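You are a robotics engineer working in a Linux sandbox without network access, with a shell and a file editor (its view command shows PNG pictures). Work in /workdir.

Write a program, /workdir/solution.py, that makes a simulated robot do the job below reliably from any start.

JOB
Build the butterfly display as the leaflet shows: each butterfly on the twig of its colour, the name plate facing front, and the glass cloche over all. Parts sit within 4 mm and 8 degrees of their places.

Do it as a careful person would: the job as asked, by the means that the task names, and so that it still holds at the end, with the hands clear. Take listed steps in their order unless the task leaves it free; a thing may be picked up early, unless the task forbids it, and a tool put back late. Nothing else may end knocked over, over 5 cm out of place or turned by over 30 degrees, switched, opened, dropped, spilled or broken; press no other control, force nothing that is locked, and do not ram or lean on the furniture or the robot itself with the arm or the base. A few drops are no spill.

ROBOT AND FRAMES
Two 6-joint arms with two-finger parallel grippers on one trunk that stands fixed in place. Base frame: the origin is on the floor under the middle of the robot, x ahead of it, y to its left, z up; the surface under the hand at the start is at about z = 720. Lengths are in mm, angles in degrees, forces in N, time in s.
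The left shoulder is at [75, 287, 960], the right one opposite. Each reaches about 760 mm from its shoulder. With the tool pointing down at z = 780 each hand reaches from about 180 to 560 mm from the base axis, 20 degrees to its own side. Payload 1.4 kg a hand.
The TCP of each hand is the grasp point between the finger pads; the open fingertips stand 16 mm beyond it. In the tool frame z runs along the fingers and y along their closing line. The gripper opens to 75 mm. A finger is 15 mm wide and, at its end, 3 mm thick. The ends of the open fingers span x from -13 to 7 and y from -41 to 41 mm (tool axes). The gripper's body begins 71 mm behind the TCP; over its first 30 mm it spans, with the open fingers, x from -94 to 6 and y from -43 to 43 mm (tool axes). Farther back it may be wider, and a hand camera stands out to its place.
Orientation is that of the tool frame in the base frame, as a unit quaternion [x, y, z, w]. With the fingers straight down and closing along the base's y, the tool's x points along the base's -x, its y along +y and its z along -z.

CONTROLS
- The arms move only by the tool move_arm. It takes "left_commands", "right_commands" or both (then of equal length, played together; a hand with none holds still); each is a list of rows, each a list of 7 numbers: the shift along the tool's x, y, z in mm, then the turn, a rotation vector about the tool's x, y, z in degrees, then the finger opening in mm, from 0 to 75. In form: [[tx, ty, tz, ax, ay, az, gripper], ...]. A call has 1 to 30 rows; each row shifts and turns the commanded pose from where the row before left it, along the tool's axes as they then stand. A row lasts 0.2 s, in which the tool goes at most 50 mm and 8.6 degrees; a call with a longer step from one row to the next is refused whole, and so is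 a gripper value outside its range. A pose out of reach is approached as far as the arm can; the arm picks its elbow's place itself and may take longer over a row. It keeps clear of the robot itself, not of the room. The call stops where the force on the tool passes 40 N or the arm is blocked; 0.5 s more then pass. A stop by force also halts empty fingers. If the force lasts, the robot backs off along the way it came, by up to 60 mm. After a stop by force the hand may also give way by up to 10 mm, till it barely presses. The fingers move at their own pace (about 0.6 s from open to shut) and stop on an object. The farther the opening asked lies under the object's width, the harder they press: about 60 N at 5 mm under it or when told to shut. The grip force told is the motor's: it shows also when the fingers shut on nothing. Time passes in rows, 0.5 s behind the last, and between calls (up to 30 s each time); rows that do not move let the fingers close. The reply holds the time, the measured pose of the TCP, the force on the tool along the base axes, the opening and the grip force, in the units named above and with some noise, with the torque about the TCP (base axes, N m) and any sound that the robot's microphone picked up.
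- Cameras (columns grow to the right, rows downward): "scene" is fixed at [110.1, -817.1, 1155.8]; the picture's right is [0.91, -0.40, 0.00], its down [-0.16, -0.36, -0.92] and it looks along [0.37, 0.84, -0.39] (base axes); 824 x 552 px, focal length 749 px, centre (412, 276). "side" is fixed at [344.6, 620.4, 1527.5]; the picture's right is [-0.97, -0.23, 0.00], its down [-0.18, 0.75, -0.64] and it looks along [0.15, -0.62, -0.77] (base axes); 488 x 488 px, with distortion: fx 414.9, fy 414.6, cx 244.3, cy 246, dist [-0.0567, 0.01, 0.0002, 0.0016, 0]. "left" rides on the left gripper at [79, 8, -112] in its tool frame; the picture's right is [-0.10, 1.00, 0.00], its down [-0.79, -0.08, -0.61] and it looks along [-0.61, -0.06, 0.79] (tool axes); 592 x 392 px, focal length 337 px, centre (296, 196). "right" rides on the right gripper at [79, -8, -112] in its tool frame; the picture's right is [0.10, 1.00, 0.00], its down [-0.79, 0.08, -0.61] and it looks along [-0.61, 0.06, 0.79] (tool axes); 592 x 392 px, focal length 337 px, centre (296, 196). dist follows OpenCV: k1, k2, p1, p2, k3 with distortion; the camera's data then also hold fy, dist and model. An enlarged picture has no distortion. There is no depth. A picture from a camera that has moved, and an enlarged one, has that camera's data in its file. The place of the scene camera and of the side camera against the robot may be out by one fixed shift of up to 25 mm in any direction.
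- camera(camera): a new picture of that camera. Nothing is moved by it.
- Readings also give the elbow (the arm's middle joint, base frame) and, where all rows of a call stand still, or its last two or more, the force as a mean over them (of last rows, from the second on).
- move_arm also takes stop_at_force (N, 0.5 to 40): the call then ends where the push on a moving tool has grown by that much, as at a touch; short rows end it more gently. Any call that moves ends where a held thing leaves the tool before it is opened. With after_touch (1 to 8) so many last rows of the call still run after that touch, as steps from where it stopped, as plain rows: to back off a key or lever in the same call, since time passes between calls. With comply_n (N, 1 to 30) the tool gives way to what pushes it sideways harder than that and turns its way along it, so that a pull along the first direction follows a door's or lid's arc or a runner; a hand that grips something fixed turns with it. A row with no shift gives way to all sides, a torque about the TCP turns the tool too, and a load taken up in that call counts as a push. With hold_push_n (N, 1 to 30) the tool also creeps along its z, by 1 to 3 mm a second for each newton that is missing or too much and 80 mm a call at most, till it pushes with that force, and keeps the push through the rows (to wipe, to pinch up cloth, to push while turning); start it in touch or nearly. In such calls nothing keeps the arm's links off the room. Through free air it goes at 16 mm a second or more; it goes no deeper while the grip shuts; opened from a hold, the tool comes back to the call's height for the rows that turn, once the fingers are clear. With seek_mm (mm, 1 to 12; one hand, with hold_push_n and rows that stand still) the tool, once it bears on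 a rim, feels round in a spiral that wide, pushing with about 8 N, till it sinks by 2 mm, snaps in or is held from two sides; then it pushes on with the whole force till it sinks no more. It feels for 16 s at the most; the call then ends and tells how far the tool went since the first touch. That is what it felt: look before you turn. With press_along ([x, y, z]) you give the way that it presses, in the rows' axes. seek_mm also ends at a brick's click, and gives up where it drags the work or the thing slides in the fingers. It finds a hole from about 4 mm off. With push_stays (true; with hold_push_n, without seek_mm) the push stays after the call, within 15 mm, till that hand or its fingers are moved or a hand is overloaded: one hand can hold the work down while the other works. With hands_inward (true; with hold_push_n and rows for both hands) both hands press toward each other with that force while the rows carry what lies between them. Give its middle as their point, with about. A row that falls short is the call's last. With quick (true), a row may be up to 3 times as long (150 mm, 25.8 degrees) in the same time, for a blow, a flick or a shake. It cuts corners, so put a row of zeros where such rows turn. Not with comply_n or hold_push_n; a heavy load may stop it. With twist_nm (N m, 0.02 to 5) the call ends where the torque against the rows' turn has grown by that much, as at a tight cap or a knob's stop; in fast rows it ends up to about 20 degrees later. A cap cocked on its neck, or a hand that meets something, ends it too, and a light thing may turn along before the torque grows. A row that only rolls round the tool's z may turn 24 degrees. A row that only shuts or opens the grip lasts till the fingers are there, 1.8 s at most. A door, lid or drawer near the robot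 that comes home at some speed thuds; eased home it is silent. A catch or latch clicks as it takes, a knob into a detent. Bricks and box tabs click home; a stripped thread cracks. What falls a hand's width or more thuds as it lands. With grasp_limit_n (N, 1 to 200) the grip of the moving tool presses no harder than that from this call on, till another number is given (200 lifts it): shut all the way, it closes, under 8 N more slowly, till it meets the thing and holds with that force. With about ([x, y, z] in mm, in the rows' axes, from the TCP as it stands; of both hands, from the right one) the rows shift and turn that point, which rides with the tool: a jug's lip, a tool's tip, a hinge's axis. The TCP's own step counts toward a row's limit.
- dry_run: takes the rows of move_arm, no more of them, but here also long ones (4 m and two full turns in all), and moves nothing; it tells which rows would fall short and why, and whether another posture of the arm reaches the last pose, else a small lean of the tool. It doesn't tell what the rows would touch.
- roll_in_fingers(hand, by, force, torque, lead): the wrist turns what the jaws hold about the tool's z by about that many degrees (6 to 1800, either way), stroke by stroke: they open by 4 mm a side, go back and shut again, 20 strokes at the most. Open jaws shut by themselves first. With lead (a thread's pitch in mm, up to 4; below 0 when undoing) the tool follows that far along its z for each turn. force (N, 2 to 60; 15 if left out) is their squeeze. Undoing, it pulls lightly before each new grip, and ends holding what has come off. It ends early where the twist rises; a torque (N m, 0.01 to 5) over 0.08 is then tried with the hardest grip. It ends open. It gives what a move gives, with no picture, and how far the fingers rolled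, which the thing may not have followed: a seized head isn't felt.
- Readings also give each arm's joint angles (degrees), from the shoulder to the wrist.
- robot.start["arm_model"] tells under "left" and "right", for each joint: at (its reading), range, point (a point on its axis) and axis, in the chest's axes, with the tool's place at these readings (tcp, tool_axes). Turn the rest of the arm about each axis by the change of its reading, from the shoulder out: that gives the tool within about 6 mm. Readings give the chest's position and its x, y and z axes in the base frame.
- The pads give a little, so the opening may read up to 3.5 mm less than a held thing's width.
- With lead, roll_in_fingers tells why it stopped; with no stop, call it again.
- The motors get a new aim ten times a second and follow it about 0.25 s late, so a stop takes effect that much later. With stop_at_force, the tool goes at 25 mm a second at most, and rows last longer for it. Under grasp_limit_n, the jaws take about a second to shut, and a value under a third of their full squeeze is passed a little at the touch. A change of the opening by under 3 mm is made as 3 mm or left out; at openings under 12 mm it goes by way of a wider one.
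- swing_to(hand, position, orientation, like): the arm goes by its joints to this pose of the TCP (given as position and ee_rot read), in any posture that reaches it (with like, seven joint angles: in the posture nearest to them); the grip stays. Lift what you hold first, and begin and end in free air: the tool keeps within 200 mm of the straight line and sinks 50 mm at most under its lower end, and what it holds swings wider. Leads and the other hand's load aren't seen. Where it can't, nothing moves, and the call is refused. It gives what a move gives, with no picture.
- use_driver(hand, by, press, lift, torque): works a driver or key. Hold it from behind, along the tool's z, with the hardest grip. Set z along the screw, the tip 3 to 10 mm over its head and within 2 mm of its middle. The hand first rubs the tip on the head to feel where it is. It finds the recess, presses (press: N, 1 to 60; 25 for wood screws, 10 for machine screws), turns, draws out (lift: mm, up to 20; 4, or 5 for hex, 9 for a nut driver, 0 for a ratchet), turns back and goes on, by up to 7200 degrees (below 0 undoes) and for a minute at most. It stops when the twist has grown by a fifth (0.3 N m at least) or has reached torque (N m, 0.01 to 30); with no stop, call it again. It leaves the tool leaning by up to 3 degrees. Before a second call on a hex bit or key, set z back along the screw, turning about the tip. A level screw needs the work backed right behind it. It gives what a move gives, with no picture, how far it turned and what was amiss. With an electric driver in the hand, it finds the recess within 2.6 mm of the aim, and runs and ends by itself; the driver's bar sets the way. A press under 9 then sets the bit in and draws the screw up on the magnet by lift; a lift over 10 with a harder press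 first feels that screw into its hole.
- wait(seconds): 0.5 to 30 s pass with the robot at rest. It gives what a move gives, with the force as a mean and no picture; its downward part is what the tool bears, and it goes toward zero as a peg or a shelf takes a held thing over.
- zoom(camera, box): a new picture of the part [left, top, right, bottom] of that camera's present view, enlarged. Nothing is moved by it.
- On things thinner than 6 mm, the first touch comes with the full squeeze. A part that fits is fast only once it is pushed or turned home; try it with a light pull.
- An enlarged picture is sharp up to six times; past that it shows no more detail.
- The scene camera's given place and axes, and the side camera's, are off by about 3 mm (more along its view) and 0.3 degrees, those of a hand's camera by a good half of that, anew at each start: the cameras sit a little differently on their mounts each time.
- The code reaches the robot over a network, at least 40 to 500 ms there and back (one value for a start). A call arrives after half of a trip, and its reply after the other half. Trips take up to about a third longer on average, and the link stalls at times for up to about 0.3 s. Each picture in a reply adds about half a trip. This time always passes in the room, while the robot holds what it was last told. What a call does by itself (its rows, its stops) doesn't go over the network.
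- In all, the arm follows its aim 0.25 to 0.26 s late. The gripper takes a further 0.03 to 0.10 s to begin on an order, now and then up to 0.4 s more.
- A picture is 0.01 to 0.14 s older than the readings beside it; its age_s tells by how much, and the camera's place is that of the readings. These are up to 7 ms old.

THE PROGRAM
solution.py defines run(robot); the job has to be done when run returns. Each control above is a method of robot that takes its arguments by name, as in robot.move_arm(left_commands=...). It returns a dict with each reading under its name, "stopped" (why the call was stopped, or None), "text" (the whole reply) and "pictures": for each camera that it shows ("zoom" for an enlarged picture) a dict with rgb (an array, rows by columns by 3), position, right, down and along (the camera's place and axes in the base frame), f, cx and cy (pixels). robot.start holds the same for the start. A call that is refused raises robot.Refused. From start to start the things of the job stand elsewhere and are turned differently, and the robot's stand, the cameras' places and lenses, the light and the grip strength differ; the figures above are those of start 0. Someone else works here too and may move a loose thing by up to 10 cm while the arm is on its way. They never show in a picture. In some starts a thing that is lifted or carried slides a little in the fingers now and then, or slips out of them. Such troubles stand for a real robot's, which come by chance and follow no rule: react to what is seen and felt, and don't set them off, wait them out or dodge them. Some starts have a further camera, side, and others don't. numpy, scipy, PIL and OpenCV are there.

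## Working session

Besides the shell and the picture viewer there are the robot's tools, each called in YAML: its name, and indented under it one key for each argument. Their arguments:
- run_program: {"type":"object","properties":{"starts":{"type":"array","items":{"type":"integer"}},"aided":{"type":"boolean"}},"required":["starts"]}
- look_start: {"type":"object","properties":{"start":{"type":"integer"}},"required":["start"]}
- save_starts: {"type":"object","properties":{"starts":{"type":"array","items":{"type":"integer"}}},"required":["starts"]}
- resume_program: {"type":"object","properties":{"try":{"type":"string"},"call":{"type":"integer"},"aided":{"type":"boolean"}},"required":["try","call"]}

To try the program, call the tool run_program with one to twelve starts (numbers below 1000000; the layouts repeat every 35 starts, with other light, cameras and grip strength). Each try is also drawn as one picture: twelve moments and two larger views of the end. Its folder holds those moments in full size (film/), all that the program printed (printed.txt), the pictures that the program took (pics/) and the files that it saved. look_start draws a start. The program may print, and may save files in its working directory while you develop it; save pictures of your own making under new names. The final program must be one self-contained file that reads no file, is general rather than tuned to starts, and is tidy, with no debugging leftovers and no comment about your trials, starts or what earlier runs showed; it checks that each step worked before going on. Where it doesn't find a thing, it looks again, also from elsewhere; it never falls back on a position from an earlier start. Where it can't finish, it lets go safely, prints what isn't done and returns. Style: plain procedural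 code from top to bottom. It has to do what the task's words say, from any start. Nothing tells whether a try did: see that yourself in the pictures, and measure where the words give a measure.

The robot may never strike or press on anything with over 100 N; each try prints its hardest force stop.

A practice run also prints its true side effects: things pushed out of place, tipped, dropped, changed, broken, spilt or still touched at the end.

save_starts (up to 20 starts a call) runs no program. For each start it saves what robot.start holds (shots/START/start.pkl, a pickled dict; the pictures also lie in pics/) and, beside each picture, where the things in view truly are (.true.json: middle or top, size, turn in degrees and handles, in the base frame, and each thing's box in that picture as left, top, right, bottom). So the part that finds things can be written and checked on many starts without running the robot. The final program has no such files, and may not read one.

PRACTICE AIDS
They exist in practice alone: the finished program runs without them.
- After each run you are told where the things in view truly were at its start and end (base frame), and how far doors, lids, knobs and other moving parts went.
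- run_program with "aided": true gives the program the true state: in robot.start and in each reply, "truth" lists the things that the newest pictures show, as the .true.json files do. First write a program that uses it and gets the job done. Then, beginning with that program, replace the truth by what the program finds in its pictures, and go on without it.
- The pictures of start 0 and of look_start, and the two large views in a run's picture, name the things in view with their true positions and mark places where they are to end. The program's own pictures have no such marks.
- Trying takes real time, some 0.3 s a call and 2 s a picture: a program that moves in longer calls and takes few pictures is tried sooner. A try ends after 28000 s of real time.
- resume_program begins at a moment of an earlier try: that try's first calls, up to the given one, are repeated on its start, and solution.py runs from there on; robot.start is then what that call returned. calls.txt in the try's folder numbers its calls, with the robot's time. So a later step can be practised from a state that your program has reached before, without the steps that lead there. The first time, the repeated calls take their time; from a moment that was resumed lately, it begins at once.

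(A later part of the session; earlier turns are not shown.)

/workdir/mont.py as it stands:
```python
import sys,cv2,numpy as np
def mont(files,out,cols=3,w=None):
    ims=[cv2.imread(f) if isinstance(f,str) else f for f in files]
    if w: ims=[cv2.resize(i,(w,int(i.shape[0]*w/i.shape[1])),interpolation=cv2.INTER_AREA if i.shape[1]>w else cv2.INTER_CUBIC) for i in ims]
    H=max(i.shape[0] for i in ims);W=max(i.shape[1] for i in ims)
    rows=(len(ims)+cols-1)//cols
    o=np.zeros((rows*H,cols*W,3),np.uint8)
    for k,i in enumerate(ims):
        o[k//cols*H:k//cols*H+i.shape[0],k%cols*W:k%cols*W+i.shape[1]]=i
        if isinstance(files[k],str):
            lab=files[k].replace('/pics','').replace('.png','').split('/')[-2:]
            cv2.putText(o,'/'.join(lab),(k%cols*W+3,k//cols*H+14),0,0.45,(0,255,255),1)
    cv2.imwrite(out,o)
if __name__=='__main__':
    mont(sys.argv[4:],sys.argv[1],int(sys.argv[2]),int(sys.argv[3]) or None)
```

```bash
cd /workdir && cat src/g_planning.py
```

```text
# ---------------------------------------------------------------- planning

def grips_for(*holds):
    """Ways to hold a part, from (point, width, fingertips' reach past it, cost, headings, pitches)."""
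    rows = np.array([(*point, width, bite, cost + abs(pitch) / 15, yaw, pitch)
                     for point, width, bite, cost, headings, pitches in holds
                     for yaw in headings for pitch in pitches], float)
    width, bite, cost, yaw, pitch = rows[:, 3:].T
    return dict(tools=shift(rows[:, :3]) @ pointing(yaw, pitch) @ shift(np.outer(bite - 16, UP)),
                widths=width, costs=cost)


def sleeve_holds(sleeves):
    return [((*polar(radius, angle), top - 5), 12.2, 3, 6 * (radius > 0), range(0, 360, 15), range(-135, 136, 15))
            for radius, angle, top in sleeves.values()]


AROUND, LEANS, FINE_LEANS = range(0, 360, 10), range(-130, 131, 10), range(-130, 131, 5)
GRIPS = {
    "fir cone": grips_for(((0, 0, 23), 20.6, 5, 0, AROUND, LEANS),
                          ((0, 0, 17), 20, 4, 3, AROUND, [*range(-150, -89, 5), *range(90, 151, 5)])),
    "toadstool": grips_for(((0, 0, 33), 25, 5, 0, AROUND, LEANS),
                           ((0, 0, 17), 12.5, 3, 0, AROUND, [*range(-170, -89, 10), *range(90, 181, 10)])),
    "snail": grips_for(((0, 0, 20), 20, 4, 0, AROUND, LEANS)),
    "name plate": grips_for(((0, 0, 22), 5, 5, 0, (90, -90), FINE_LEANS),
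                            ((0, 0, 20), 56, -1, 8, (0, 180), FINE_LEANS),
                            ((0, 0, 20), 56, -4, 9, (0, 180), FINE_LEANS)),
    "lower branch": grips_for(((0, 0, 52), 27, 8, 0, AROUND, LEANS), *sleeve_holds(LOWER_SLEEVES)),
    "upper branch": grips_for(((0, 0, 47), 19, 5, 2, AROUND, LEANS), *sleeve_holds(UPPER_SLEEVES)),
    "cloche": grips_for(((0, 0, 202), 26, 7, 0, AROUND, range(-90, 91, 5))),
    **dict.fromkeys(BUTTERFLIES, grips_for(*[
        ((0, 0, height), 12, bite, cost + extra, headings, FINE_LEANS)
        for height, bite, cost in ((17, 2, 0), (18.5, 2, 1), (18, 0, 2))
        for headings, extra in (((90, -90), 0), ((79, 101, -79, -101), 1.5), ((0, 12, -12, 180, 168, -168), 6))])),
}
# what each part sits on, where on that, and how deep it goes in
SEATS = {
    **{name: ("base", shift(*at, -8.7), 8.7) for name, at in RINGS.items()},
    "name plate": ("base", shift(SLOT_X, 0, -9), 9),
    "lower branch": ("base", shift(TRUNK_X, 0, -13.3), 13.3),
    "upper branch": ("lower branch", shift(0, 0, 50.2), 13.8),
    **{colour + " butterfly": (host, shift(*polar(radius, angle), top - 12), 12)
       for host, sleeves in (("lower branch", LOWER_SLEEVES), ("upper branch", UPPER_SLEEVES))
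       for colour, (radius, angle, top) in sleeves.items()},
    "cloche": ("base", shift(0, 0, -8.3), 7),
}
ROUND = (*RINGS, "cloche")
LYING_TILT = {"lower branch": 35, "upper branch": 0, "fir cone": 90, "snail": 90, "toadstool": 76}
# the holders on the tray that take each part, and the steps in degrees in which it fits them
SOCKETS = {"name plate": (HOLDERS["name plate"], 180),
           **dict.fromkeys(STANDS, (shift([(*at, -32) for at in STANDS.values()]), 90)),
           **{name: (HOLDERS[name], 20) for name in BUTTERFLIES}}
HAND_CORNERS = np.concatenate([apply(place, piece["corners"]) for piece, place in hand_pieces(30)])
BACK_OFF, LIFT, CLOCHE_LIFT, SPARE_OPENING = 45.0, 35.0, 200.0, 14.0
TIGHTEST, NEVER = -2.5, -999.0


def seat_of(cell, name):
    host, place, _ = SEATS[name]
    return cell["poses"][host] @ place


def true_seat(cell, name):
    """A part's seat with each branch in the middle of its play."""
    host, place, _ = SEATS[name]
    return (true_seat(cell, host) if host in STANDS else cell["poses"][host]) @ place


def holder_of(cell, name):
    return next((arm for arm in cell["arms"].values() if arm["holds"] == name), None)


def reach_merits(cell, name, pose, tools):
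    """For each hand and grip, 0 or less: how far the joints stay from their limits at this pose."""
    tools = pose @ tools
    above = np.flatnonzero((tools[:, 2, :3] @ HAND_CORNERS.T).min(axis=1) + tools[:, 2, 3] > TABLE)
    lift = shift(0, 0, CLOCHE_LIFT if name == "cloche" else LIFT)
    stages = np.array([tools[above], tools[above] @ shift(0, 0, -BACK_OFF), lift @ tools[above]])
    merits = np.full((2, len(tools)), NEVER)
    for side, hand in enumerate(HANDS):
        room = joint_room(rough_joints(cell["arms"][hand], stages)).min(axis=0)
        merits[side, above] = np.where(room > 1, np.minimum(room, 12) - 12, NEVER)
    return merits


def fits_hand(name, tool, width):
    """Whether the shut hand touches a part only with its pads."""
    own = apply(inv(tool), SHAPES[name]["cloud"])
    return all(depth_in(piece, own - place[:3, 3]).max() < -0.1 for piece, place in hand_pieces(width + 2))


def gap_at(arm, tool, width, cloud):
    """The least gap round the shut hand at a pose, and round the open hand on its way there."""
    gap = 6.0
    for back, spare in ((0, 0), (0, SPARE_OPENING), (BACK_OFF / 3, SPARE_OPENING), (BACK_OFF, SPARE_OPENING)):
        if gap > TIGHTEST:
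            pieces = arm_pieces(arm, motor_joints(arm, tool @ shift(0, 0, -back)), width + spare)
            gap = min(gap, clearance(pieces if spare else pieces[:8], cloud, 6))
    return gap


def rocked(pose, yaws, tilts, yaw_cost):
    """A butterfly's pose turned on its pin and tipped toward the robot, each with its cost."""
    return [(shift(pose[:3, 3]) @ shift(0, 0, 10) @ spin(1, -tilt) @ shift(0, 0, -10) @ frame(pose[:3, :3])
             @ spin(2, yaw), yaw_cost * abs(yaw) + 1.5 * tilt) for yaw in yaws for tilt in tilts]


def starts_for(name, pose):
    """The poses that the grip may be aimed at, each with its cost."""
    return rocked(pose, (0,), (0, 4), 0) if name in BUTTERFLIES and tilt_of(pose) < 15 else [(pose, 0)]


def ends_for(name, seat):
    """The poses in which a part may go into its seat, each with its cost."""
    if name in BUTTERFLIES:
        return rocked(seat, (0, -3, 3), (0, 2), 1.2)
    return [(pose, 0) for pose in (seat @ UPRIGHTS if name in ROUND else [seat])]


def free_spots(cloud, radius):
    """Up to eight points of the tray, well apart, with more than this radius free round them."""
    spots, found = sheet((-150, -420, 0), (270, 0, 0), (0, 840, 0), 15), []
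    free = cKDTree(cloud[:2, (cloud[2] < 100) & (cloud[2] > TRAY + 1)].T).query(spots[:, :2])[0]
    while len(found) < 8 and free.max() > radius:
        found.append(spots[free.argmax()])
        free[norm(spots - found[-1]) < 90] = 0
    return found


def stopovers(cell, name, pose, cloud):
    """Where a part can be set down to be gripped anew: free holders and free places on the tray."""
    others = np.array([middle_of(other, place)[:2] for other, place in cell["poses"].items() if other != name])
    holders, step = SOCKETS.get(name, ((), 360))
    found = [place @ spin(2, yaw) for place in holders if norm(others - place[:2, 3]).min() > 40
             for yaw in range(0, 360, step)]
    attitudes = [frame(pose[:3, :3])] if name not in HOLDERS or tilt_of(pose) > 45 else []
    attitudes += [spin(1, LYING_TILT[name])] if name in LYING_TILT else []
    for spot in free_spots(cloud, SHAPES[name]["radius"] + 3):
        for attitude, yaw in itertools.product(attitudes, range(0, 360, 20)):
            placed = shift(spot) @ spin(2, yaw) @ attitude @ shift(-SHAPES[name]["middle"])
            found.append(shift(0, 0, -height_over_floor(name, placed)) @ placed)
    return [(pose, 0) for pose in found]


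def best_chain(merits, stages):
    """The best (from pose, to pose, grip) moves through stages of poses, with their merit."""
    totals, choices = np.zeros(len(stages[0])), []
    for here, there in zip(stages, stages[1:]):
        held = totals[:, None] + merits[here]
        placed = held.max(axis=0) + merits[there]
        grips, totals = placed.argmax(axis=1), placed.max(axis=1)
        choices.append((here, there, held[:, grips].argmax(axis=0), grips))
    index, chain = totals.argmax(), []
    for here, there, origins, grips in choices[::-1]:
        chain.insert(0, (here[origins[index]], there[index], grips[index]))
        index = origins[index]
    return totals.max(), chain


def plan(cell, name, regrip=False):
    """The next move of a part: into its seat, or to a stopover if no one grip will do."""
    cloud, holder = obstacles(cell, cell["arms"]["left"], [name]), holder_of(cell, name)
    tools, widths, costs = (GRIPS[name][key] for key in ("tools", "widths", "costs"))
    if holder:
        tools, widths, costs = np.r_[[inv(holder["held"])], tools], np.r_[holder["width"], widths], np.r_[0, costs]
    now = held_pose(holder) if holder else cell["poses"][name]
    poses, merits, checked = [], np.zeros((0, 2 * len(tools)), np.float32), set()

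    def add(options):
        nonlocal merits
        poses.extend(pose for pose, _ in options)
        rows = [(reach_merits(cell, name, pose, tools) - cost - costs / 2).ravel() for pose, cost in options]
        merits = np.vstack([merits, *rows], dtype=np.float32)
        return np.arange(len(poses) - len(options), len(poses))

    def check(row, column):
        side, grip = divmod(column, len(tools))
        checked.add((row, column))
        if not (holder and grip == 0) and not fits_hand(name, tools[grip], widths[grip]):
            merits[:, [grip, grip + len(tools)]] = NEVER
            return False
        gap = gap_at(cell["arms"][HANDS[side]], poses[row] @ tools[grip], widths[grip], cloud)
        merits[row, column] += 1 - 0.4 * (6 - gap) ** 2 + 8 * min(gap, 0) if gap > TIGHTEST else NEVER
        return gap > TIGHTEST

    def solve(stages):
        for effort in range(2500):
            merit, chain = best_chain(merits, stages)
            fresh = [(row, grip) for *rows, grip in chain for row in rows if (row, grip) not in checked]
            if merit < NEVER / 2 or not fresh:
                return merit - 20 * len(chain), chain
            if all(check(row, grip) for row, grip in fresh):
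                for row, grip in fresh:
                    merits[row, grip] += effort / 100
        return NEVER, []

    starts, ends = add(starts_for(name, now)), add(ends_for(name, seat_of(cell, name)))
    if holder:
        column = HANDS.index(holder["hand"]) * len(tools)
        merits[:, len(tools) - column] = merits[starts] = NEVER
        merits[0, column] = 0
        checked.add((0, column))
    merit, chain = (NEVER, []) if regrip else solve([starts, ends])
    if merit < -55 and not (merit > NEVER / 2 and (holder or name in HOLDERS)):
        stops = add(stopovers(cell, name, now, cloud))
        if holder:
            merits[stops, len(tools) - column] = NEVER
        for count in (1, 2):
            if len(stops) and merit < -55 - 45 * (count - 1):
                merit, chain = max((merit, chain), solve([starts] + [stops] * count + [ends]))
        if holder and len(stops) and merit < NEVER / 2:
            merit, chain = solve([starts, stops])
    if merit < NEVER / 2:
        raise Trouble("no grip reaches both the part and its seat")
    start, end, column = chain[0]
    side, grip = divmod(column, len(tools))
    return dict(hand=HANDS[side], tool=tools[grip], width=widths[grip], start=poses[start], end=poses[end],
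                final=end in ends, merit=merit)
```

```bash
cd /workdir && cat src/h_handling.py src/z_main.py; cat dev_tail.py dev_extra.py; cat build.py
```

```text
# ---------------------------------------------------------------- handling

HOVER, SQUEEZE, CLOCHE_MASS = 12.0, 40, 0.54
HELD_DOUBTS = {"cloche": (3, 3, 3, 1.5, 1.5, 0.1), **dict.fromkeys(BUTTERFLIES, (2, 2, 2, 4, 4, 0.2))}
KNOB, CLOCHE_STAGES = (0, 0, 201), (185, 150, 104, 60, 24)


def check_hold(cell, arm):
    """Notices when the fingers have lost their part, and notes where that was."""
    if arm["holds"] and not max(arm["gripped"] - 5, 1.5) < arm["width"] < arm["gripped"] + 5:
        cell["hints"][arm["holds"]] = tool_of(arm)[:2, 3]
        arm.update(holds=None, load=0.0)
        raise Trouble("it is not in the fingers")


def back_off(cell, arm):
    """Opens the fingers a little and draws the hand back along them."""
    set_fingers(cell, arm, min(max(arm["width"], arm["gripped"]) + SPARE_OPENING - 2, OPEN))
    tool = tool_of(arm)
    for back, speed in ((14, 0.15), (BACK_OFF, 0.4)):
        nudge(cell, arm, tool @ shift(0, 0, -back), speed=speed)


def lift(cell, arm, height):
    """Raises the held part straight up, slowly at first."""
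    tool, done = tool_of(arm), 0
    while done < height:
        done = min(done + (40 if done else 16), height)
        nudge(cell, arm, shift(0, 0, done) @ tool, speed=0.3 if done > 16 else 0.15)
        check_hold(cell, arm)


def take(cell, name, move):
    """Grips a part as planned and lifts it, unless the last looks on the way show it seated."""
    arm, pose = cell["arms"][move["hand"]], cell["poses"][name]
    aim = inv(pose) @ move["start"]
    grip = aim @ move["tool"]
    point, radius, doubt = SHAPES[name]["middle"], SHAPES[name]["radius"] + 8, (1.5, 2)
    if name == "cloche":
        point, radius, doubt = KNOB, 35, (2.5, 0.1)
    arm.update(opening=min(move["width"] + SPARE_OPENING, OPEN), gripped=move["width"])
    travel(cell, arm, motor_joints(arm, pose @ grip @ shift(0, 0, -BACK_OFF)))
    for back in (BACK_OFF, 20):
        settle(cell, arm, pose @ grip @ shift(0, 0, -back), 2.5)
        pose, rating = match(cell, [photograph(cell, arm, apply(pose, point), radius)], name, pose, doubt)
        if rating < 0.3:
            raise Trouble("it is no longer where it was")
    cell["poses"][name] = pose
    if is_seated(cell, name):
        return nudge(cell, arm, pose @ grip @ shift(0, 0, -BACK_OFF))
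    settle(cell, arm, pose @ grip @ shift(0, 0, -7), 1.5, 2)
    settle(cell, arm, pose @ grip, 1.0)
    held = inv(tool_of(arm)) @ pose @ aim
    set_fingers(cell, arm, 0.0, grasp_limit_n=SQUEEZE)
    if not max(move["width"] - 4.5, 1.5) < arm["width"] < move["width"] + 4:
        back_off(cell, arm)
        raise Trouble("the fingers did not shut on it")
    arm.update(holds=name, held=held, drift=np.zeros(3), watched=np.zeros(3), gripped=arm["width"],
               load=CLOCHE_MASS * (name == "cloche"))
    cell["poses"].pop(name)
    lift(cell, arm, CLOCHE_LIFT if name == "cloche" else LIFT)


def watch(cell, arm, points, distances):
    """Brings the other hand's camera to a new side from which it sees these points.

    It looks along the fingers' closing line if it can, as their own camera looks across that.
    """
    watcher, middle = other_arm(cell, arm), points.mean(axis=0)
    joints, eyes = viewpoints(watcher, middle, distances, (0, 12, 24, 34, 44, 54))
    blockers = standing_pieces(cell) + arm_pieces(arm, arm["joints"], arm["width"])
    blockers += placed_pieces(arm["holds"], held_pose(arm))
    blind, views = np.mean([hidden(point, eyes, blockers) for point in points], axis=0), unit(eyes - middle)
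    if arm["holds"] == "cloche":
        slant = 60 * (unit(views[:, :2]) @ unit(arm["watched"][:2])) ** 2 + 60 * np.abs(views[:, 2] - 0.6)
    else:
        slant = 9 / (0.15 + (views @ tool_of(arm)[:3, 1]) ** 2) + 10 * views[:, 2]
        slant += 15 * (views @ arm["watched"] > 0.96)
    costs = (70 * blind + slant + norm(eyes - middle) / 25 + np.abs(joints - watcher["joints"]).max(axis=1) / 15
             + RANDOM.uniform(0, 3, len(eyes)))
    if not go_to_best(cell, watcher, joints, costs, 35) and arm["holds"] == "cloche":
        raise Trouble("the other hand finds no place to watch from")
    arm["watched"] = unit((tool_of(watcher) @ watcher["camera"])[:3, 3] - middle)


def watch_rim(cell, arm):
    watch(cell, arm, apply(held_pose(arm), ring(82, 0, sides=12)) * (1, 1, 0.7), (340, 400, 460))


def pictures_of(cell, arm, seat):
    """Pictures of the held part and its seat: by its own hand's camera, then by the other's."""
    name, pose, watcher = arm["holds"], held_pose(arm), other_arm(cell, arm)
    if name != "cloche":
        point = (middle_of(name, pose) + seat[:3, 3]) / 2
        return [photograph(cell, each, point, SHAPES[name]["radius"] + 25) for each in (arm, watcher)]
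    point, radius = (pose[:3, 3] + seat[:3, 3]) / 2, 75 + 0.4 * (pose[2, 3] - seat[2, 3])
    pictures = [photograph(cell, arm, apply(pose, KNOB), 35), photograph(cell, watcher, point, radius)]
    watch_rim(cell, arm)
    return pictures + [photograph(cell, watcher, point, radius)]


def fit_held(cell, pictures, name, start):
    """Fits a held part near a pose; the farther off a fit lies, the better its outline has to match."""
    doubt = np.array(HELD_DOUBTS.get(name, (2, 2, 2, 4, 4, 4)))
    blockers, top = standing_pieces(cell), apply(start, 1.4 * SHAPES[name]["middle"])

    def merit(fit):
        change = inv(start) @ fit["pose"]
        return fit["support"] - 0.012 * np.sqrt(norm(change[:3, 3]) + tilt_of(change))

    rocks = np.zeros((1, 6)) if name == "cloche" else np.r_[np.zeros((1, 6)), 4 * np.eye(6)[3:5], -4 * np.eye(6)[3:5]]
    best = max((fit_edges(pictures, name, pose, doubt, blockers, slack=TIGHT) for pose in moved(start, rocks, top)),
               key=merit)
    for widening in (1, 2, 3, 4):
        if widening == 1 or best["support"] < (0.45 if name == "cloche" else 0.62):
            pose = search(pictures, name, [start], widening * doubt, blockers)[0]
            fit = fit_edges(pictures, name, pose, doubt, blockers, slack=TIGHT)
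            best = fit if merit(fit) > merit(best) + 0.05 * (widening > 1) else best
    return best


def observe(cell, arm, host, place):
    """The held part's pose against its host as the cameras see it, and how far the arm's readings are out."""
    name, read = arm["holds"], held_pose(arm)
    taken = pictures_of(cell, arm, cell["poses"][host] @ place)
    pictures = registered(cell, taken, host, placed_pieces(name, read))
    if not pictures and host != "tray":
        raise Trouble("the %s is not seen where it was" % host)
    pictures = pictures or taken
    drift = apply(pictures[0]["pose"] @ inv(taken[0]["pose"]), read[:3, 3]) - read[:3, 3]
    for picture in pictures[1:]:
        picture["other_arm"] = [(piece, shift(drift) @ pose) for piece, pose in picture["other_arm"]]
    fit = fit_held(cell, pictures, name, shift(drift - arm["drift"]) @ read)
    if fit["support"] < 0.33:
        raise Trouble("it does not sit in the fingers as expected")
    return fit["pose"], drift


def measure(cell, arm, host, place):
    """Notes how the part is seen to sit in the fingers; gives the change in mm and degrees."""
    before = held_pose(arm)
    pose, arm["drift"] = observe(cell, arm, host, place)
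    arm["held"] = inv(tool_of(arm)) @ pose
    change = inv(before) @ pose
    return norm(change[:3, 3]), tilt_of(change)


def over(cell, arm, host, place, height):
    """The tool's pose that has the held part at a height over a place on a host."""
    return shift(0, 0, height) @ cell["poses"][host] @ place @ inv(arm["held"])


def line_up(cell, arm, host, place, entry):
    """Brings the held part just over a place on a host, as both cameras see it."""
    travel(cell, arm, motor_joints(arm, over(cell, arm, host, place, entry + HOVER + 8)))
    settle(cell, arm, over(cell, arm, host, place, entry + HOVER), 2.5, 2)
    rings = [ring(5, entry + height, sides=5) for height in (1, HOVER / 2, HOVER, HOVER + 5)]
    watch(cell, arm, apply(cell["poses"][host] @ place, np.concatenate(rings)), (230, 280, 340, 420, 520))
    for index in range(5):
        distance, angle = measure(cell, arm, host, place)
        if angle > 10:
            raise Trouble("it has turned in the fingers")
        if index and distance < 1 and angle < 1.5:
            break
        settle(cell, arm, over(cell, arm, host, place, entry + 4.5), 1.2, 4)


def line_up_cloche(cell, arm, place):
    """Lowers the cloche over the display by stages, each after looks at its rim from two sides."""
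    offset = held_pose(arm)[:3, 3] - (cell["poses"]["base"] @ place)[:3, 3]
    height = offset[2] if norm(offset[:2]) < 20 else CLOCHE_STAGES[0]
    if norm(offset[:2]) >= 20:
        travel(cell, arm, motor_joints(arm, over(cell, arm, "base", place, height + 3)))
    watch_rim(cell, arm)
    for stage in [height] + [stage for stage in CLOCHE_STAGES if stage < height - 5]:
        for step in np.linspace(height, stage, int((height - stage) / 16) + 2)[1:]:
            settle(cell, arm, over(cell, arm, "base", place, step), 1.5, 3)
        for _ in range(4):
            if measure(cell, arm, "base", place)[0] < 2:
                break
            settle(cell, arm, over(cell, arm, "base", place, stage), 1.2, 4)
        height = stage


def sink(cell, arm, host, place, entry):
    """Lowers the held part into its seat, and sees at two depths that it is going in.

    Once it is in a branch, it takes that to the middle of its play.
    """
    def offset():
        return (inv(goal) @ held_pose(arm))[:3, 3]

    def aim(height, share):
        approach(cell, arm, goal @ shift(0, 0, height) @ inv(arm["held"]), share)
        check_hold(cell, arm)

    def is_seen_down_to(height):
        pose = observe(cell, arm, host, place)[0]
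        seen = (inv(cell["poses"][host] @ place) @ pose)[:3, 3]
        return norm(seen[:2]) < 5 and seen[2] < height

    goal = cell["poses"][host] @ place
    for _ in range(2):
        for index in range(10):
            if norm(offset()[:2]) < 0.45 + 0.07 * index and entry - 0.5 < offset()[2] < entry + 3.5:
                break
            aim(entry + 2, 0.75)
        hovering = arm["aim"]
        for share in (1.0, 0.7):
            if offset()[2] > entry - 4.5 and norm(offset()[:2]) < 3:
                aim(entry - 6, share)
        if offset()[2] < entry - 2:
            break
        drive(cell, arm, hovering, 0.15)
    if offset()[2] < entry - 2 and is_seen_down_to(entry - 2.8):
        middle = (true_seat(cell, host) if host in STANDS else cell["poses"][host]) @ place
        goal = frame(between(goal, middle, 0.6)[:3, :3], middle[:3, 3])
        for share in (1.0, 0.8, 0.8):
            if offset()[2] > 1.5 or (norm(offset()[:2]) > 1.5 and host in STANDS):
                aim(0.3, share)
        if is_seen_down_to(3.2):
            return
    drive(cell, arm, hovering, 0.15)
    raise Trouble("it does not go in")


def let_go(cell, arm, pose):
    """Eases the held part's weight off the arm and releases it; it then has this pose."""
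    if arm["load"]:
        arm["load"] = 0.0
        nudge(cell, arm, pose @ inv(arm["held"]), speed=0.1)
        settle(cell, arm, pose @ inv(arm["held"]), 2, 2)
    cell["poses"][arm["holds"]] = pose
    arm["holds"] = None
    back_off(cell, arm)


def lay(cell, arm, pose):
    """Lays the held part on the tray at this pose, if there is a way there."""
    tool = pose @ inv(arm["held"])
    if not try_travel(cell, arm, motor_joints(arm, shift(0, 0, 25) @ tool)):
        return False
    settle(cell, arm, shift(0, 0, 10) @ tool, 2, 2)
    settle(cell, arm, tool, 1.5, 2)
    let_go(cell, arm, held_pose(arm))
    return True


def put(cell, arm, move):
    """Takes the held part to the end of a planned move and lets go of it there."""
    name = arm["holds"]
    host, entry = SEATS[name][0] if move["final"] else "tray", SEATS[name][2]
    place = inv(cell["poses"][host]) @ move["end"]
    if not move["final"] and height_over_floor(name, move["end"]) < 1:
        if not lay(cell, arm, move["end"]):
            raise Trouble("there is no clear way to where it can be gripped anew")
        return
    if name == "cloche":
        line_up_cloche(cell, arm, place)
    else:
        line_up(cell, arm, host, place, entry)
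    sink(cell, arm, host, place, entry)
    let_go(cell, arm, cell["poses"][host] @ place)


def set_down(cell, arm):
    """Lays the held part on a free place of the tray as it is held, and lets go."""
    name, cloud = arm["holds"], obstacles(cell, arm)
    for spot in free_spots(cloud, 0):
        for yaw, pitch in itertools.product((0, 40, -40), (0, 20, 35)):
            tool = shift(spot) @ pointing(yaw, pitch)
            tool = shift(0, 0, max(-height_over_floor(name, tool @ arm["held"]), TRAY + 22)) @ tool
            if joint_room(rough_joints(arm, tool)) > 3 and gap_at(arm, tool, arm["width"], cloud) > 3:
                if lay(cell, arm, tool @ arm["held"]):
                    return
    raise Trouble("there is no place to set it down")


def is_seated(cell, name):
    """Whether a part is in its seat; one that has been tried often, or has passed before, gets more leeway."""
    error = inv(seat_of(cell, name)) @ cell["poses"][name]
    tilt, yaw, offset = tilt_of(error), abs(turn_of(error)[2]), apply(error, PIVOT) - PIVOT
    if name == "cloche":
        return norm(offset[:2]) < 5 and offset[2] < 3.2 and tilt < 2
    straight = name not in BUTTERFLIES or yaw < min(5 + cell["tries"][name] / 2, 7.5) + 2 * (name in cell["done"])
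    return norm(offset[:2]) < 4 and offset[2] < 3 and tilt < 10 and straight and (name in ROUND or yaw < 20)


def seen_seated(cell, pictures, name):
    """Whether these pictures show a part in its seat."""
    pictures = registered(cell, pictures, SEATS[name][0]) or pictures
    pose, rating = match(cell, pictures, name, cell["poses"][name], (1.5, 3), (0.5, 0.08))
    if rating > 0.4:
        cell["poses"][name] = pose
    return rating > 0.4 and is_seated(cell, name)


def install(cell, name):
    """Moves a part once, into its seat or toward it; tells whether it is then seen seated."""
    locate(cell, name)
    if is_seated(cell, name):
        return True
    move = plan(cell, name)
    arm = cell["arms"][move["hand"]]
    try:
        take(cell, name, move)
    except Trouble:
        check_hold(cell, arm)
        if not arm["holds"]:
            raise
    if not arm["holds"]:
        return True
    for attempt in range(7):
        try:
            move = plan(cell, name, regrip=attempt > 4) if attempt else move
            put(cell, arm, move)
            break
        except Trouble as trouble:
            check_hold(cell, arm)
            if not arm["holds"]:
                raise
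            print("%s: %s; trying again" % (name, trouble))
            if norm(held_pose(arm)[:2, 3] - move["end"][:2, 3]) < 25:
                height = CLOCHE_LIFT if name == "cloche" and attempt > 3 else 30
                lift(cell, arm, move["end"][2, 3] + height - held_pose(arm)[2, 3])
    else:
        set_down(cell, arm)
        return False
    if name == "cloche" or not move["final"]:
        return False
    point, radius = middle_of(name, move["end"]), SHAPES[name]["radius"] + 25
    return seen_seated(cell, [photograph(cell, each, point, radius) for each in cell["arms"].values()], name)


# --------------------------------------------------------------------- job

STEPS = (("fir cone", "snail", "toadstool", "name plate"),
         ("lower branch",),
         ("blue butterfly", "white butterfly", "green butterfly", "orange butterfly"),
         ("upper branch",),
         ("pink butterfly", "yellow butterfly", "purple butterfly", "teal butterfly", "red butterfly"),
         ("cloche",))
TRIES = 12


def prepare(cell):
    """Finds the base, learns each arm's errors from it and looks where the parts are."""
    for arm in cell["arms"].values():
        follow(cell, arm, [arm["joints"], REST])
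    find_base(cell)
    for hand in HANDS[::-1]:
        calibrate(cell, cell["arms"][hand])
        stand_back(cell, cell["arms"][hand])
    take_stock(cell)


def review(cell):
    """Looks over the display from both sides; small parts that are not seen seated are no longer done."""
    pictures, middle = [], apply(cell["poses"]["base"], (0, 0, 55))
    for arm in cell["arms"].values():
        pictures += look_at(cell, arm, middle, 110, 2, (280, 340, 400))
    follow_base(cell, pictures)
    cell["done"] = [name for name in cell["done"] if name in STANDS or seen_seated(cell, pictures, name)]


def follow_base(cell, pictures):
    """Notes where the base stands, if the pictures show that it has been pushed."""
    known = cell["poses"]["base"]
    fit = fit_edges(pictures, "base", known, (6, 6, 0.1, 0.01, 0.01, 3), standing_pieces(cell, ["base"]), FAR)
    change = inv(known) @ fit["pose"]
    if fit["support"] > 0.6 and (norm(change[:2, 3]) > 2.5 or abs(turn_of(change)[2]) > 1.5):
        note_move(cell, "base", fit["pose"] @ inv(known))


def complete(cell, names):
    """Works on these parts until all are seated; a stubborn one waits while the others go in."""
    tries = cell["tries"]
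    while any(name not in cell["done"] for name in names):
        name = min((name for name in names if name not in cell["done"]), key=lambda name: tries[name] // 4)
        if tries[name] >= TRIES:
            raise Trouble("the %s would not go into its place" % name)
        tries[name] += 1
        try:
            if install(cell, name):
                cell["done"].append(name)
                if name in STANDS:
                    seat = seat_of(cell, name)
                    cell["poses"][name] = seat @ spin(2, turn_of(inv(seat) @ cell["poses"][name])[2])
        except Trouble as trouble:
            print("%s: %s" % (name, trouble))
            if holder_of(cell, name):
                raise


def run(robot):
    cell = dict(robot=robot, poses={}, hints={}, done=[], tries=dict.fromkeys(SEATS, 0),
                arms={hand: new_arm(robot.start, hand) for hand in HANDS})
    due = []
    try:
        prepare(cell)
        for step in STEPS:
            due += step
            complete(cell, due)
            if len(step) > 1:
                review(cell)
                complete(cell, due)
    except (Trouble, robot.Refused) as trouble:
        print("Stopped: %s." % trouble)
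    for arm in cell["arms"].values():
        try:
            if arm["holds"]:
                set_down(cell, arm)
            stand_back(cell, arm)
        except (Trouble, robot.Refused) as trouble:
            print("The %s hand is not clear: %s." % (arm["hand"], trouble))
    missing = [name for step in STEPS for name in step if name not in cell["done"]]
    print("Not done: %s." % ", ".join(missing) if missing else "The display is complete.")


# ======================================================= development logging
import pickle as _pk, time as _tm, traceback as _tb, os as _os
np.set_printoptions(precision=2, suppress=True, linewidth=200)
_D = dict(n=0, calls=0, t0=_tm.time(), time=0, cell=None)
_LOG = open("log.txt", "w", buffering=1)
import builtins as _bi
def log(*a): _bi.print("[%d %.0fs]" % (_D["calls"], _D["time"]), *a, file=_LOG)
def _show(pose): return np.r_[pose[:3, 3], turn_of(pose)]
class _Proxy:
    def __init__(s, r): s.r = r; s.start = r.start; s.Refused = r.Refused
    def __getattr__(s, name):
        def f(**k):
            r = getattr(s.r, name)(**k); _D["calls"] += 1; _D["reply"] = r; _D["time"] = r.get("time", _D["time"])
            if name == "move_arm":
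                h = "left" if "left_commands" in k else "right"
                _D.setdefault("moves", []).append((_D["calls"], h, k, {a: b for a, b in r.items() if a != "pictures"}, _D["cell"]["arms"][h]["command"].copy()))
                odd = [l for l in r["text"].split("\n") if ":" not in l or any(w in l.lower() for w in ("reach", "short", "sound", "heard", "thud", "click", "seek", "felt"))]
                if r["stopped"] or odd: log("   !", h, r["stopped"], odd)
            return r
        return f
_PIECES = {id(p): i for i, p in enumerate([*FINGERS[-1], *FINGERS[1], *PALM, *ARM_PIECES.values()])}
_photograph = photograph
def photograph(cell, arm, point, radius):
    p = _photograph(cell, arm, point, radius); p["n"] = _D["calls"]; shot = _D["reply"]["pictures"]["zoom"]
    cv2.imwrite("p%04d.png" % p["n"], shot["rgb"][:, :, ::-1])
    _pk.dump(dict(shot={a: b for a, b in shot.items() if a != "rgb"}, pose=p["pose"], hand=arm["hand"], point=point, radius=radius, arms=cell["arms"], poses=cell["poses"],
                  blockers=[(_PIECES[id(a)], p["pose"] @ b) for a, b in p["fingers"]] + [(_PIECES[id(a)], b) for a, b in p["other_arm"]]), open("p%04d.pkl" % p["n"], "wb"))
    return p
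def _trace(name, fmt):
    g = globals().get(name)
    if g is None: return
    def f(*a, **k):
        t = _tm.time()
        try: r = g(*a, **k)
        except Trouble as e: log(name, "TROUBLE", e); raise
        try: log(name, fmt(r, *a, **k), "(%.1fs)" % (_tm.time() - t))
        except Exception as e: log(name, "fmt error", repr(e))
        return r
    globals()[name] = f
def _record(pictures, name, pose):
    _D.setdefault("fits", []).append((_D["calls"], [p.get("n") for p in pictures], [dict(name=name, pose=pose)], [p["pose"] for p in pictures]))
    return "#%d %s" % (len(_D["fits"]) - 1, [p.get("n") for p in pictures])
_fit_edges = fit_edges
def fit_edges(pictures, name, *a, **k):
    r = _fit_edges(pictures, name, *a, **k); _D["last"] = (_D.get("last", []) + [r])[-2:]; return r
def _match_text(r, cell, pictures, name, pose, doubt, slack=None):
    f = [f for f in _D["last"] if np.allclose(f["pose"], r[0])][0]
    return "%s %s %s d%s r%.2f s%.2f" % (_record(f["pictures"], name, r[0]), name, _show(r[0]).round(1), np.r_[r[0][:3, 3] - pose[:3, 3], turn_of(r[0] @ inv(pose))].round(1), r[1], f["support"])
def _reg_text(r, cell, pictures, host, blockers=()):
    if r is None: return "%s %s NONE" % (_record(pictures, host, cell["poses"][host]), host)
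    c = cell["poses"][host][:3, 3]
    return "%s %s s%.2f tilt %.1f yaw %.1f %s" % (_record(r, host, cell["poses"][host]), host, _D["last"][-1]["support"], tilt_of(cell["poses"][host]), turn_of(cell["poses"][host])[2], " ".join(str((apply(a["pose"] @ inv(b["pose"]), c) - c).round(1)) for a, b in zip(r, pictures)))
_match = match
_trace("match", _match_text)
_trace("registered", _reg_text)
_trace("fit_held", lambda r, cell, pictures, name, start: "%s s%.2f d%s" % (_record(r["pictures"], name, r["pose"]).split(" [")[0], r["support"], _show(inv(start) @ r["pose"]).round(1)))
_trace("observe", lambda r, cell, arm, host, place: "off %s drift %s" % (_show(inv(cell["poses"][host] @ place) @ r[0]).round(1), r[1].round(1)))
_trace("follow_base", lambda r, cell, pictures: "%s fit %s s%.2f" % (_show(cell["poses"]["base"]).round(1), _show(_D["last"][-1]["pose"]).round(1), _D["last"][-1]["support"]))
_guesses, _loud = guesses, match
def guesses(cell, pictures, name):
    global match
    match = _match
    try: g = _guesses(cell, pictures, name)
    finally: match = _loud
    log("guesses", name, np.array([x[1] for x in g]), (middle_of(name, g[0][0]).round(), "tilt %.0f" % tilt_of(g[0][0])) if g else None); return g
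def _grip_text(T):
    y = heading(T[:, 1]) - 90; d = spin(2, -y) @ T
    return "%s y%.0f p%.0f" % ((T @ [0, 0, 14, 1])[:3].round().astype(int), wrap(y), np.degrees(np.arctan2(d[0, 2], -d[2, 2])))
_trace("plan", lambda m, cell, name, regrip=False: "%s merit %.0f %s %s %s" % (name, m["merit"] + 20, m["hand"], _grip_text(m["tool"]), "" if m["final"] else "STOP %s" % _show(m["end"]).round()))
_trace("take", lambda r, cell, name, move: "width %.1f" % cell["arms"][move["hand"]]["width"])
_trace("sink", lambda r, cell, arm, host, place, entry: "%s" % (held_pose(arm)[:3, 3] - (cell["poses"][host] @ place)[:3, 3]).round(1))
_trace("is_seated", lambda r, cell, name: "%s %s %s" % (name, r, _show(inv(seat_of(cell, name)) @ cell["poses"][name]).round(1)))
for _n in ("put", "locate", "set_down", "review"): _trace(_n, lambda r, *a, **k: "")
_install = install
def install(cell, name):
    _pk.dump({k: v for k, v in cell.items() if k != "robot"}, open("cp%04d.pkl" % _D["calls"], "wb")); log("=====", name)
    return _install(cell, name)
_print = _bi.print
def print(*a, **k):
    if "file" not in k: log("PRINT", *a)
    _print(*a, **k)
_trace("calibrate", lambda r, cell, arm: (arm["hand"], arm["offsets"], _show(arm["mount"]), _show(inv(arm["lens"]) @ arm["camera"])))
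_new_arm = new_arm
_send = send
def send(cell, *a, **k):
    _D["cell"] = cell
    return _send(cell, *a, **k)
exec(open("/workdir/dev_extra.py").read())
_run = run
def run(robot):
    try: _run(_Proxy(robot))
    except SystemExit: pass
    except Exception: log(_tb.format_exc()); print(_tb.format_exc().strip().split("\n")[-1])
    finally:
        _pk.dump({k: _D.get(k) for k in ("fits", "moves")}, open("log.pkl", "wb"))
        print("calls", _D["calls"], "robot time %.0f" % _D["time"], "real %.0f" % (_tm.time() - _D["t0"]), "cpu %.0f" % _tm.process_time(), "rss", __import__("resource").getrusage(0).ru_maxrss // 1024)
def print(*a, **k): log("PRINT", *a)
_install2 = install
def install(cell, name):
    if _D["calls"] > 1150 or cell["tries"][name] > 5: log("ABORT"); _print("abort at", name); raise SystemExit
    return _install2(cell, name)
# build.py [final] [resume RUN START CALL]
import glob,sys,base64
s=''.join(open(f).read() for f in sorted(glob.glob('/workdir/src/*.py')))
if 'final' not in sys.argv:
    extra=open('/workdir/dev_extra.py').read()
    if 'resume' in sys.argv:
        r,st,c=map(int,sys.argv[sys.argv.index('resume')+1:][:3])
        f=glob.glob(f'/workdir/runs/{r:03d}_start{st}*/cp{c:04d}.pkl')[0]
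        extra+=f'\nimport base64\ndef prepare(cell):\n    cell.update(_pk.loads(base64.b64decode({base64.b64encode(open(f,"rb").read())!r}))); _D["calls"]={c}; _D["cell"]=cell\n    for a in cell["arms"].values(): a.setdefault("gripped",0); a.setdefault("drift",np.zeros(3)); a.setdefault("aim",joints_for(a["hand"],a["command"])); a.setdefault("friction",np.zeros(6)); a.setdefault("watched",np.zeros(3))\n'
        extra+='def new_arm(*a): return None\n'
    s+=open('/workdir/dev_tail.py').read().replace('exec(open("/workdir/dev_extra.py").read())',extra)
open('/workdir/solution.py','w').write(s); print(len(s.split('\n')),'lines')
```

```bash
cd /workdir && cat devlib.py ed_.py dry.py lg2.sh sh.py; ls runs | tail -30; df -h . | tail -1; free -m
```

```text
# development helpers on top of the production modules
import glob,pickle,time,sys,os
sys.path.insert(0,'/workdir')
for f in sorted(glob.glob('/workdir/src/*.py')): exec(compile(open(f).read(),f,'exec'))
from mont import mont
np.set_printoptions(precision=2,suppress=True,linewidth=170)
def draw(picture,bodies,blockers=(),scale=1,cam=None,crop=None):
    p=dict(picture); p['pose']=picture['pose'] if cam is None else cam
    I=np.clip(np.maximum(np.exp(p['log'])-.04,0)[:,:,::-1]**.75*255,0,255).astype('u1'); I=cv2.resize(I,None,fx=scale,fy=scale,interpolation=cv2.INTER_CUBIC)
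    for b in bodies:
        oth=[x for o in bodies if o is not b for x in placed_pieces(o['name'],o['pose'])]
        X=outline(p,b['name'],b['pose'],oth+list(blockers))[0]
        for u in (project(p,apply(b['pose'],X))+.5)*scale-.5: cv2.circle(I,tuple((u*4).astype(int)),4,(255,255,0),-1,cv2.LINE_AA,2)
    return I
def old(run):
    import meas
    out={}
    for n,p in meas.loadc(run).items():
        if p['cam'] not in HANDS: continue
        w=p['last'][p['cam']+'_width']
        out[n]=lambda p=p,w=w:picture_from(dict(p,rgb=meas.img(p)),p['T'],np.ones(3),[(a,p['tool'][p['cam']]@b) for a,b in hand_pieces(w)[:8]])
    return out
def show(pose): return np.r_[pose[:3,3],turn_of(pose)]
_ALL=[*FINGERS[-1],*FINGERS[1],*PALM,*ARM_PIECES.values()]
def rundir(r): return glob.glob(f'/workdir/runs/{r:03d}_*')[0] if isinstance(r,int) else f'/workdir/runs/{r[0]:03d}_start{r[1]}'
def numbers(r): return sorted(int(f[-8:-4]) for f in glob.glob(rundir(r)+'/p[0-9]*.pkl'))
def meta(r,n): return pickle.load(open(f'{rundir(r)}/p{n:04d}.pkl','rb'))
def pic(r,n,balance=None):
    m=meta(r,n); rgb=cv2.imread(f'{rundir(r)}/p{n:04d}.png')[:,:,::-1]
    p=picture_from(dict(m['shot'],rgb=rgb),m['pose'],m['point'],m['arms'][m['hand']]['balance'] if balance is None else balance,[(_ALL[i],inv(m['pose'])@b) for i,b in m['blockers'][:8]],[(_ALL[i],b) for i,b in m['blockers'][8:]]); p.update(n=n,hand=m['hand']); return p
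def true_base(s):
    import json
    b=[x for x in json.load(open(glob.glob(f'/workdir/shots/{s}/pics/*scene.true.json')[0]))['things'] if 'base' in x['name']][0]
    return shift(*b['centre'][:2],765)@spin(2,b['yaw']+90)
def sub(f,a,b,n=1):
    f='/workdir/'+f if not f.startswith('/') else f
    s=open(f).read(); assert s.count(a)>=1,(f,a); open(f,'w').write(s.replace(a,b) if n==0 else s.replace(a,b,n))
A,B,C,D,E_,F,G,H,Z=['src/'+x+'.py' for x in 'a_geometry b_shapes c_vision d_motion e_looking f_finding g_planning h_handling z_main'.split()]
def func(f,name,text):
    import re
    f='/workdir/'+f; s=open(f).read(); a=s.index('def '+name+'('); m=re.search(r'\n\n\n(?=\S)',s[a:]); b=a+m.start() if m else len(s.rstrip('\n'))
    open(f,'w').write(s[:a]+text.strip('\n')+s[b:])
# offline flow test: kinematic fake robot, stubbed vision.  dry.py cellfile...
exec(open("/workdir/devlib.py").read())
import traceback
G=globals()
class Fake:
    class Refused(Exception): pass
    def __init__(s,cell): s.cell=cell; s.cmd={h:a['command'].copy() for h,a in cell['arms'].items()}; s.read={h:links(h,a['joints'])[-1] for h,a in cell['arms'].items()}; s.w={h:75. for h in HANDS}; s.calls=0; s.rows=0; s.pics=0; s.worst=[]
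    def move_arm(s,left_commands=None,right_commands=None,**k):
        h='left' if left_commands else 'right'; rows=left_commands or right_commands; s.calls+=1; s.rows+=len(rows); arm=s.cell['arms'][h]
        assert len(rows)<=30
        for r in rows:
            assert norm(np.array(r[:3]))<=50 and norm(np.array(r[3:6]))<=8.6 and 0<=r[6]<=75,r
            s.cmd[h]=s.cmd[h]@twist(np.array(r[:6])); s.w[h]=r[6] if r[6]>0 else arm['gripped']-(0 if arm['holds'] else 1)
        j=joints_for(h,s.cmd[h]); assert joint_room(j)>-4,j
        out=dict(stopped=None,text='')
        s.read[h]=links(h,j-arm['friction']+give(arm,j))[-1]
        for x in HANDS: out.update({x+'_position':s.read[x][:3,3],x+'_ee_rot':Rotation.from_matrix(s.read[x][:3,:3]).as_quat(),x+'_width':s.w[x]})
        return out
def photograph(cell,arm,point,radius):
    cell['robot'].pics+=1
    return dict(pose=tool_of(arm)@arm['camera'],other_arm=[])
def match(cell,pictures,name,pose,doubt,slack=None): return pose,0.8
def registered(cell,pictures,host,blockers=()): return pictures
def fit_held(cell,pictures,name,start): return dict(pose=start,support=.8)
def follow_base(cell,pictures): pass
def guesses(cell,pictures,name): return []
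def desc(T):
    y=heading(T[:,1])-90; d=spin(2,-y)@T
    return '%s y%.0f p%.0f'%((T@[0,0,12,1])[:3].round().astype(int),wrap(y),np.degrees(np.arctan2(d[0,2],-d[2,2])))
_plan=plan
def plan(cell,name,regrip=False):
    t=time.time(); m=_plan(cell,name,regrip)
    OUT.append('%s %.0f%s %s'%(name[:4],m['merit']+20,m['hand'][0],desc(m['tool']).split('] ')[1])+('' if m['final'] else ' ->STOP%s t%.0f'%(middle_of(name,m['end']).round(),tilt_of(m['end'])))+(' %.0fs'%(time.time()-t) if time.time()-t>3 else '')); return m
def print(*a): OUT.append('<<'+' '.join(map(str,a))+'>>')
OUT=[]
import builtins
def load(f):
    cell=pickle.load(open(f,'rb')); cell.update(hints={},tries=dict.fromkeys(SEATS,0)); cell.setdefault('done',[])
    for a in cell['arms'].values(): a.setdefault('gripped',0); a.setdefault('command',links(a['hand'],a['joints'])[-1]); a.setdefault('drift',np.zeros(3)); a.setdefault('aim',a['joints']); a.setdefault('friction',np.zeros(6)); a.setdefault('watched',np.zeros(3))
    cell['robot']=Fake(cell); return cell
def go(cell,steps=STEPS):
    due=[]; t=time.time(); OUT.clear()
    try:
        for step in steps:
            due+=step; complete(cell,due)
            if len(step)>1: review(cell)
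        for a in cell['arms'].values(): stand_back(cell,a)
    except Trouble as e: print('STOP',e)
    except Exception: print(traceback.format_exc()[-700:])
    r=cell['robot']; return '%.0fs calls %d rows %d pics %d: '%(time.time()-t,r.calls,r.rows,r.pics)+' | '.join(OUT)
if __name__=='__main__':
    for f in sys.argv[1:]:
        if '/' in f and not f.endswith('pkl'): r,s=map(int,f.split('/')); f=sorted(glob.glob(rundir((r,s))+'/cp*.pkl'))[0]
        elif not f.endswith('pkl'): f=f'v/cell{f}.pkl'
        builtins.print(f[-24:],go(load(f)),flush=True)
# lg2.sh RUN START FROMCALL TOCALL : terse log without match lines (M=1 keeps them)
W=${W:-150} ./lg.sh $1 $2 | sed 's/^\[\([0-9]*\) [0-9]*s\]/\1/' | awk -v a=$3 -v b=$4 '$1>=a && $1<=b' | grep -v "locate $\|locate$\|put $\|put$\|put TROUBLE\|sink TROUBLE\|observe TROUBLE\|take TROUBLE" | { if [ -z "$M" ]; then grep -v " match #" | sed 's/registered \(#[0-9]*\) \[[^]]*\] \(.* yaw [-0-9.]*\).*/\1 \2/; s/ drift.*//; s/observe //'; else cat; fi; }
# sh.py RUN START items...   item = #fit  or picture number
import sys
from devlib import *
r=(int(sys.argv[1]),int(sys.argv[2])); L=pickle.load(open(rundir(r)+'/log.pkl','rb')); out=[]; W=int(os.environ.get('W',592)); COLS=int(os.environ.get('C',3))
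for it in sys.argv[3:]:
    if it[0]=='f':
        call,ns,bodies,cams=L['fits'][int(it[1:])]
        for n,cam in zip(ns,cams):
            p=pic(r,n); I=draw(p,bodies,(),1,cam) if not os.environ.get('RAW') else draw(p,[]); out.append((I,f'{it} p{n} {p["hand"]}'))
    else: p=pic(r,int(it)); out.append((draw(p,[]),f'p{it} {p["hand"]}'))
ims=[]
for I,t in out:
    I=cv2.resize(I,(W,W*392//592),interpolation=cv2.INTER_AREA if W<592 else cv2.INTER_CUBIC); cv2.putText(I,t,(4,14),0,.5,(0,255,255),1); ims.append(I)
while len(ims)%COLS: ims.append(ims[0]*0)
cv2.imwrite('/workdir/v/a.png',np.vstack([np.hstack(ims[i:i+COLS]) for i in range(0,len(ims),COLS)]))
012_start13
012_start15
012_start18
012_start2
012_start7
013_start0
014_start0
015_start0
015_start7
016_start0
016_start7
016_start9
017_start0
017_start15
017_start18
017_start2
017_start7
017_start9
018_start7
019_start7
020_start0
020_start15
020_start18
020_start2
020_start7
021_start0
021_start13
021_start18
021_start3
021_start7
/dev/vda        252G  4.4G   77G   6% /
               total        used        free      shared  buff/cache   available
Mem:            3984         358        3213          13         657        3626
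Swap:              0           0           0
```

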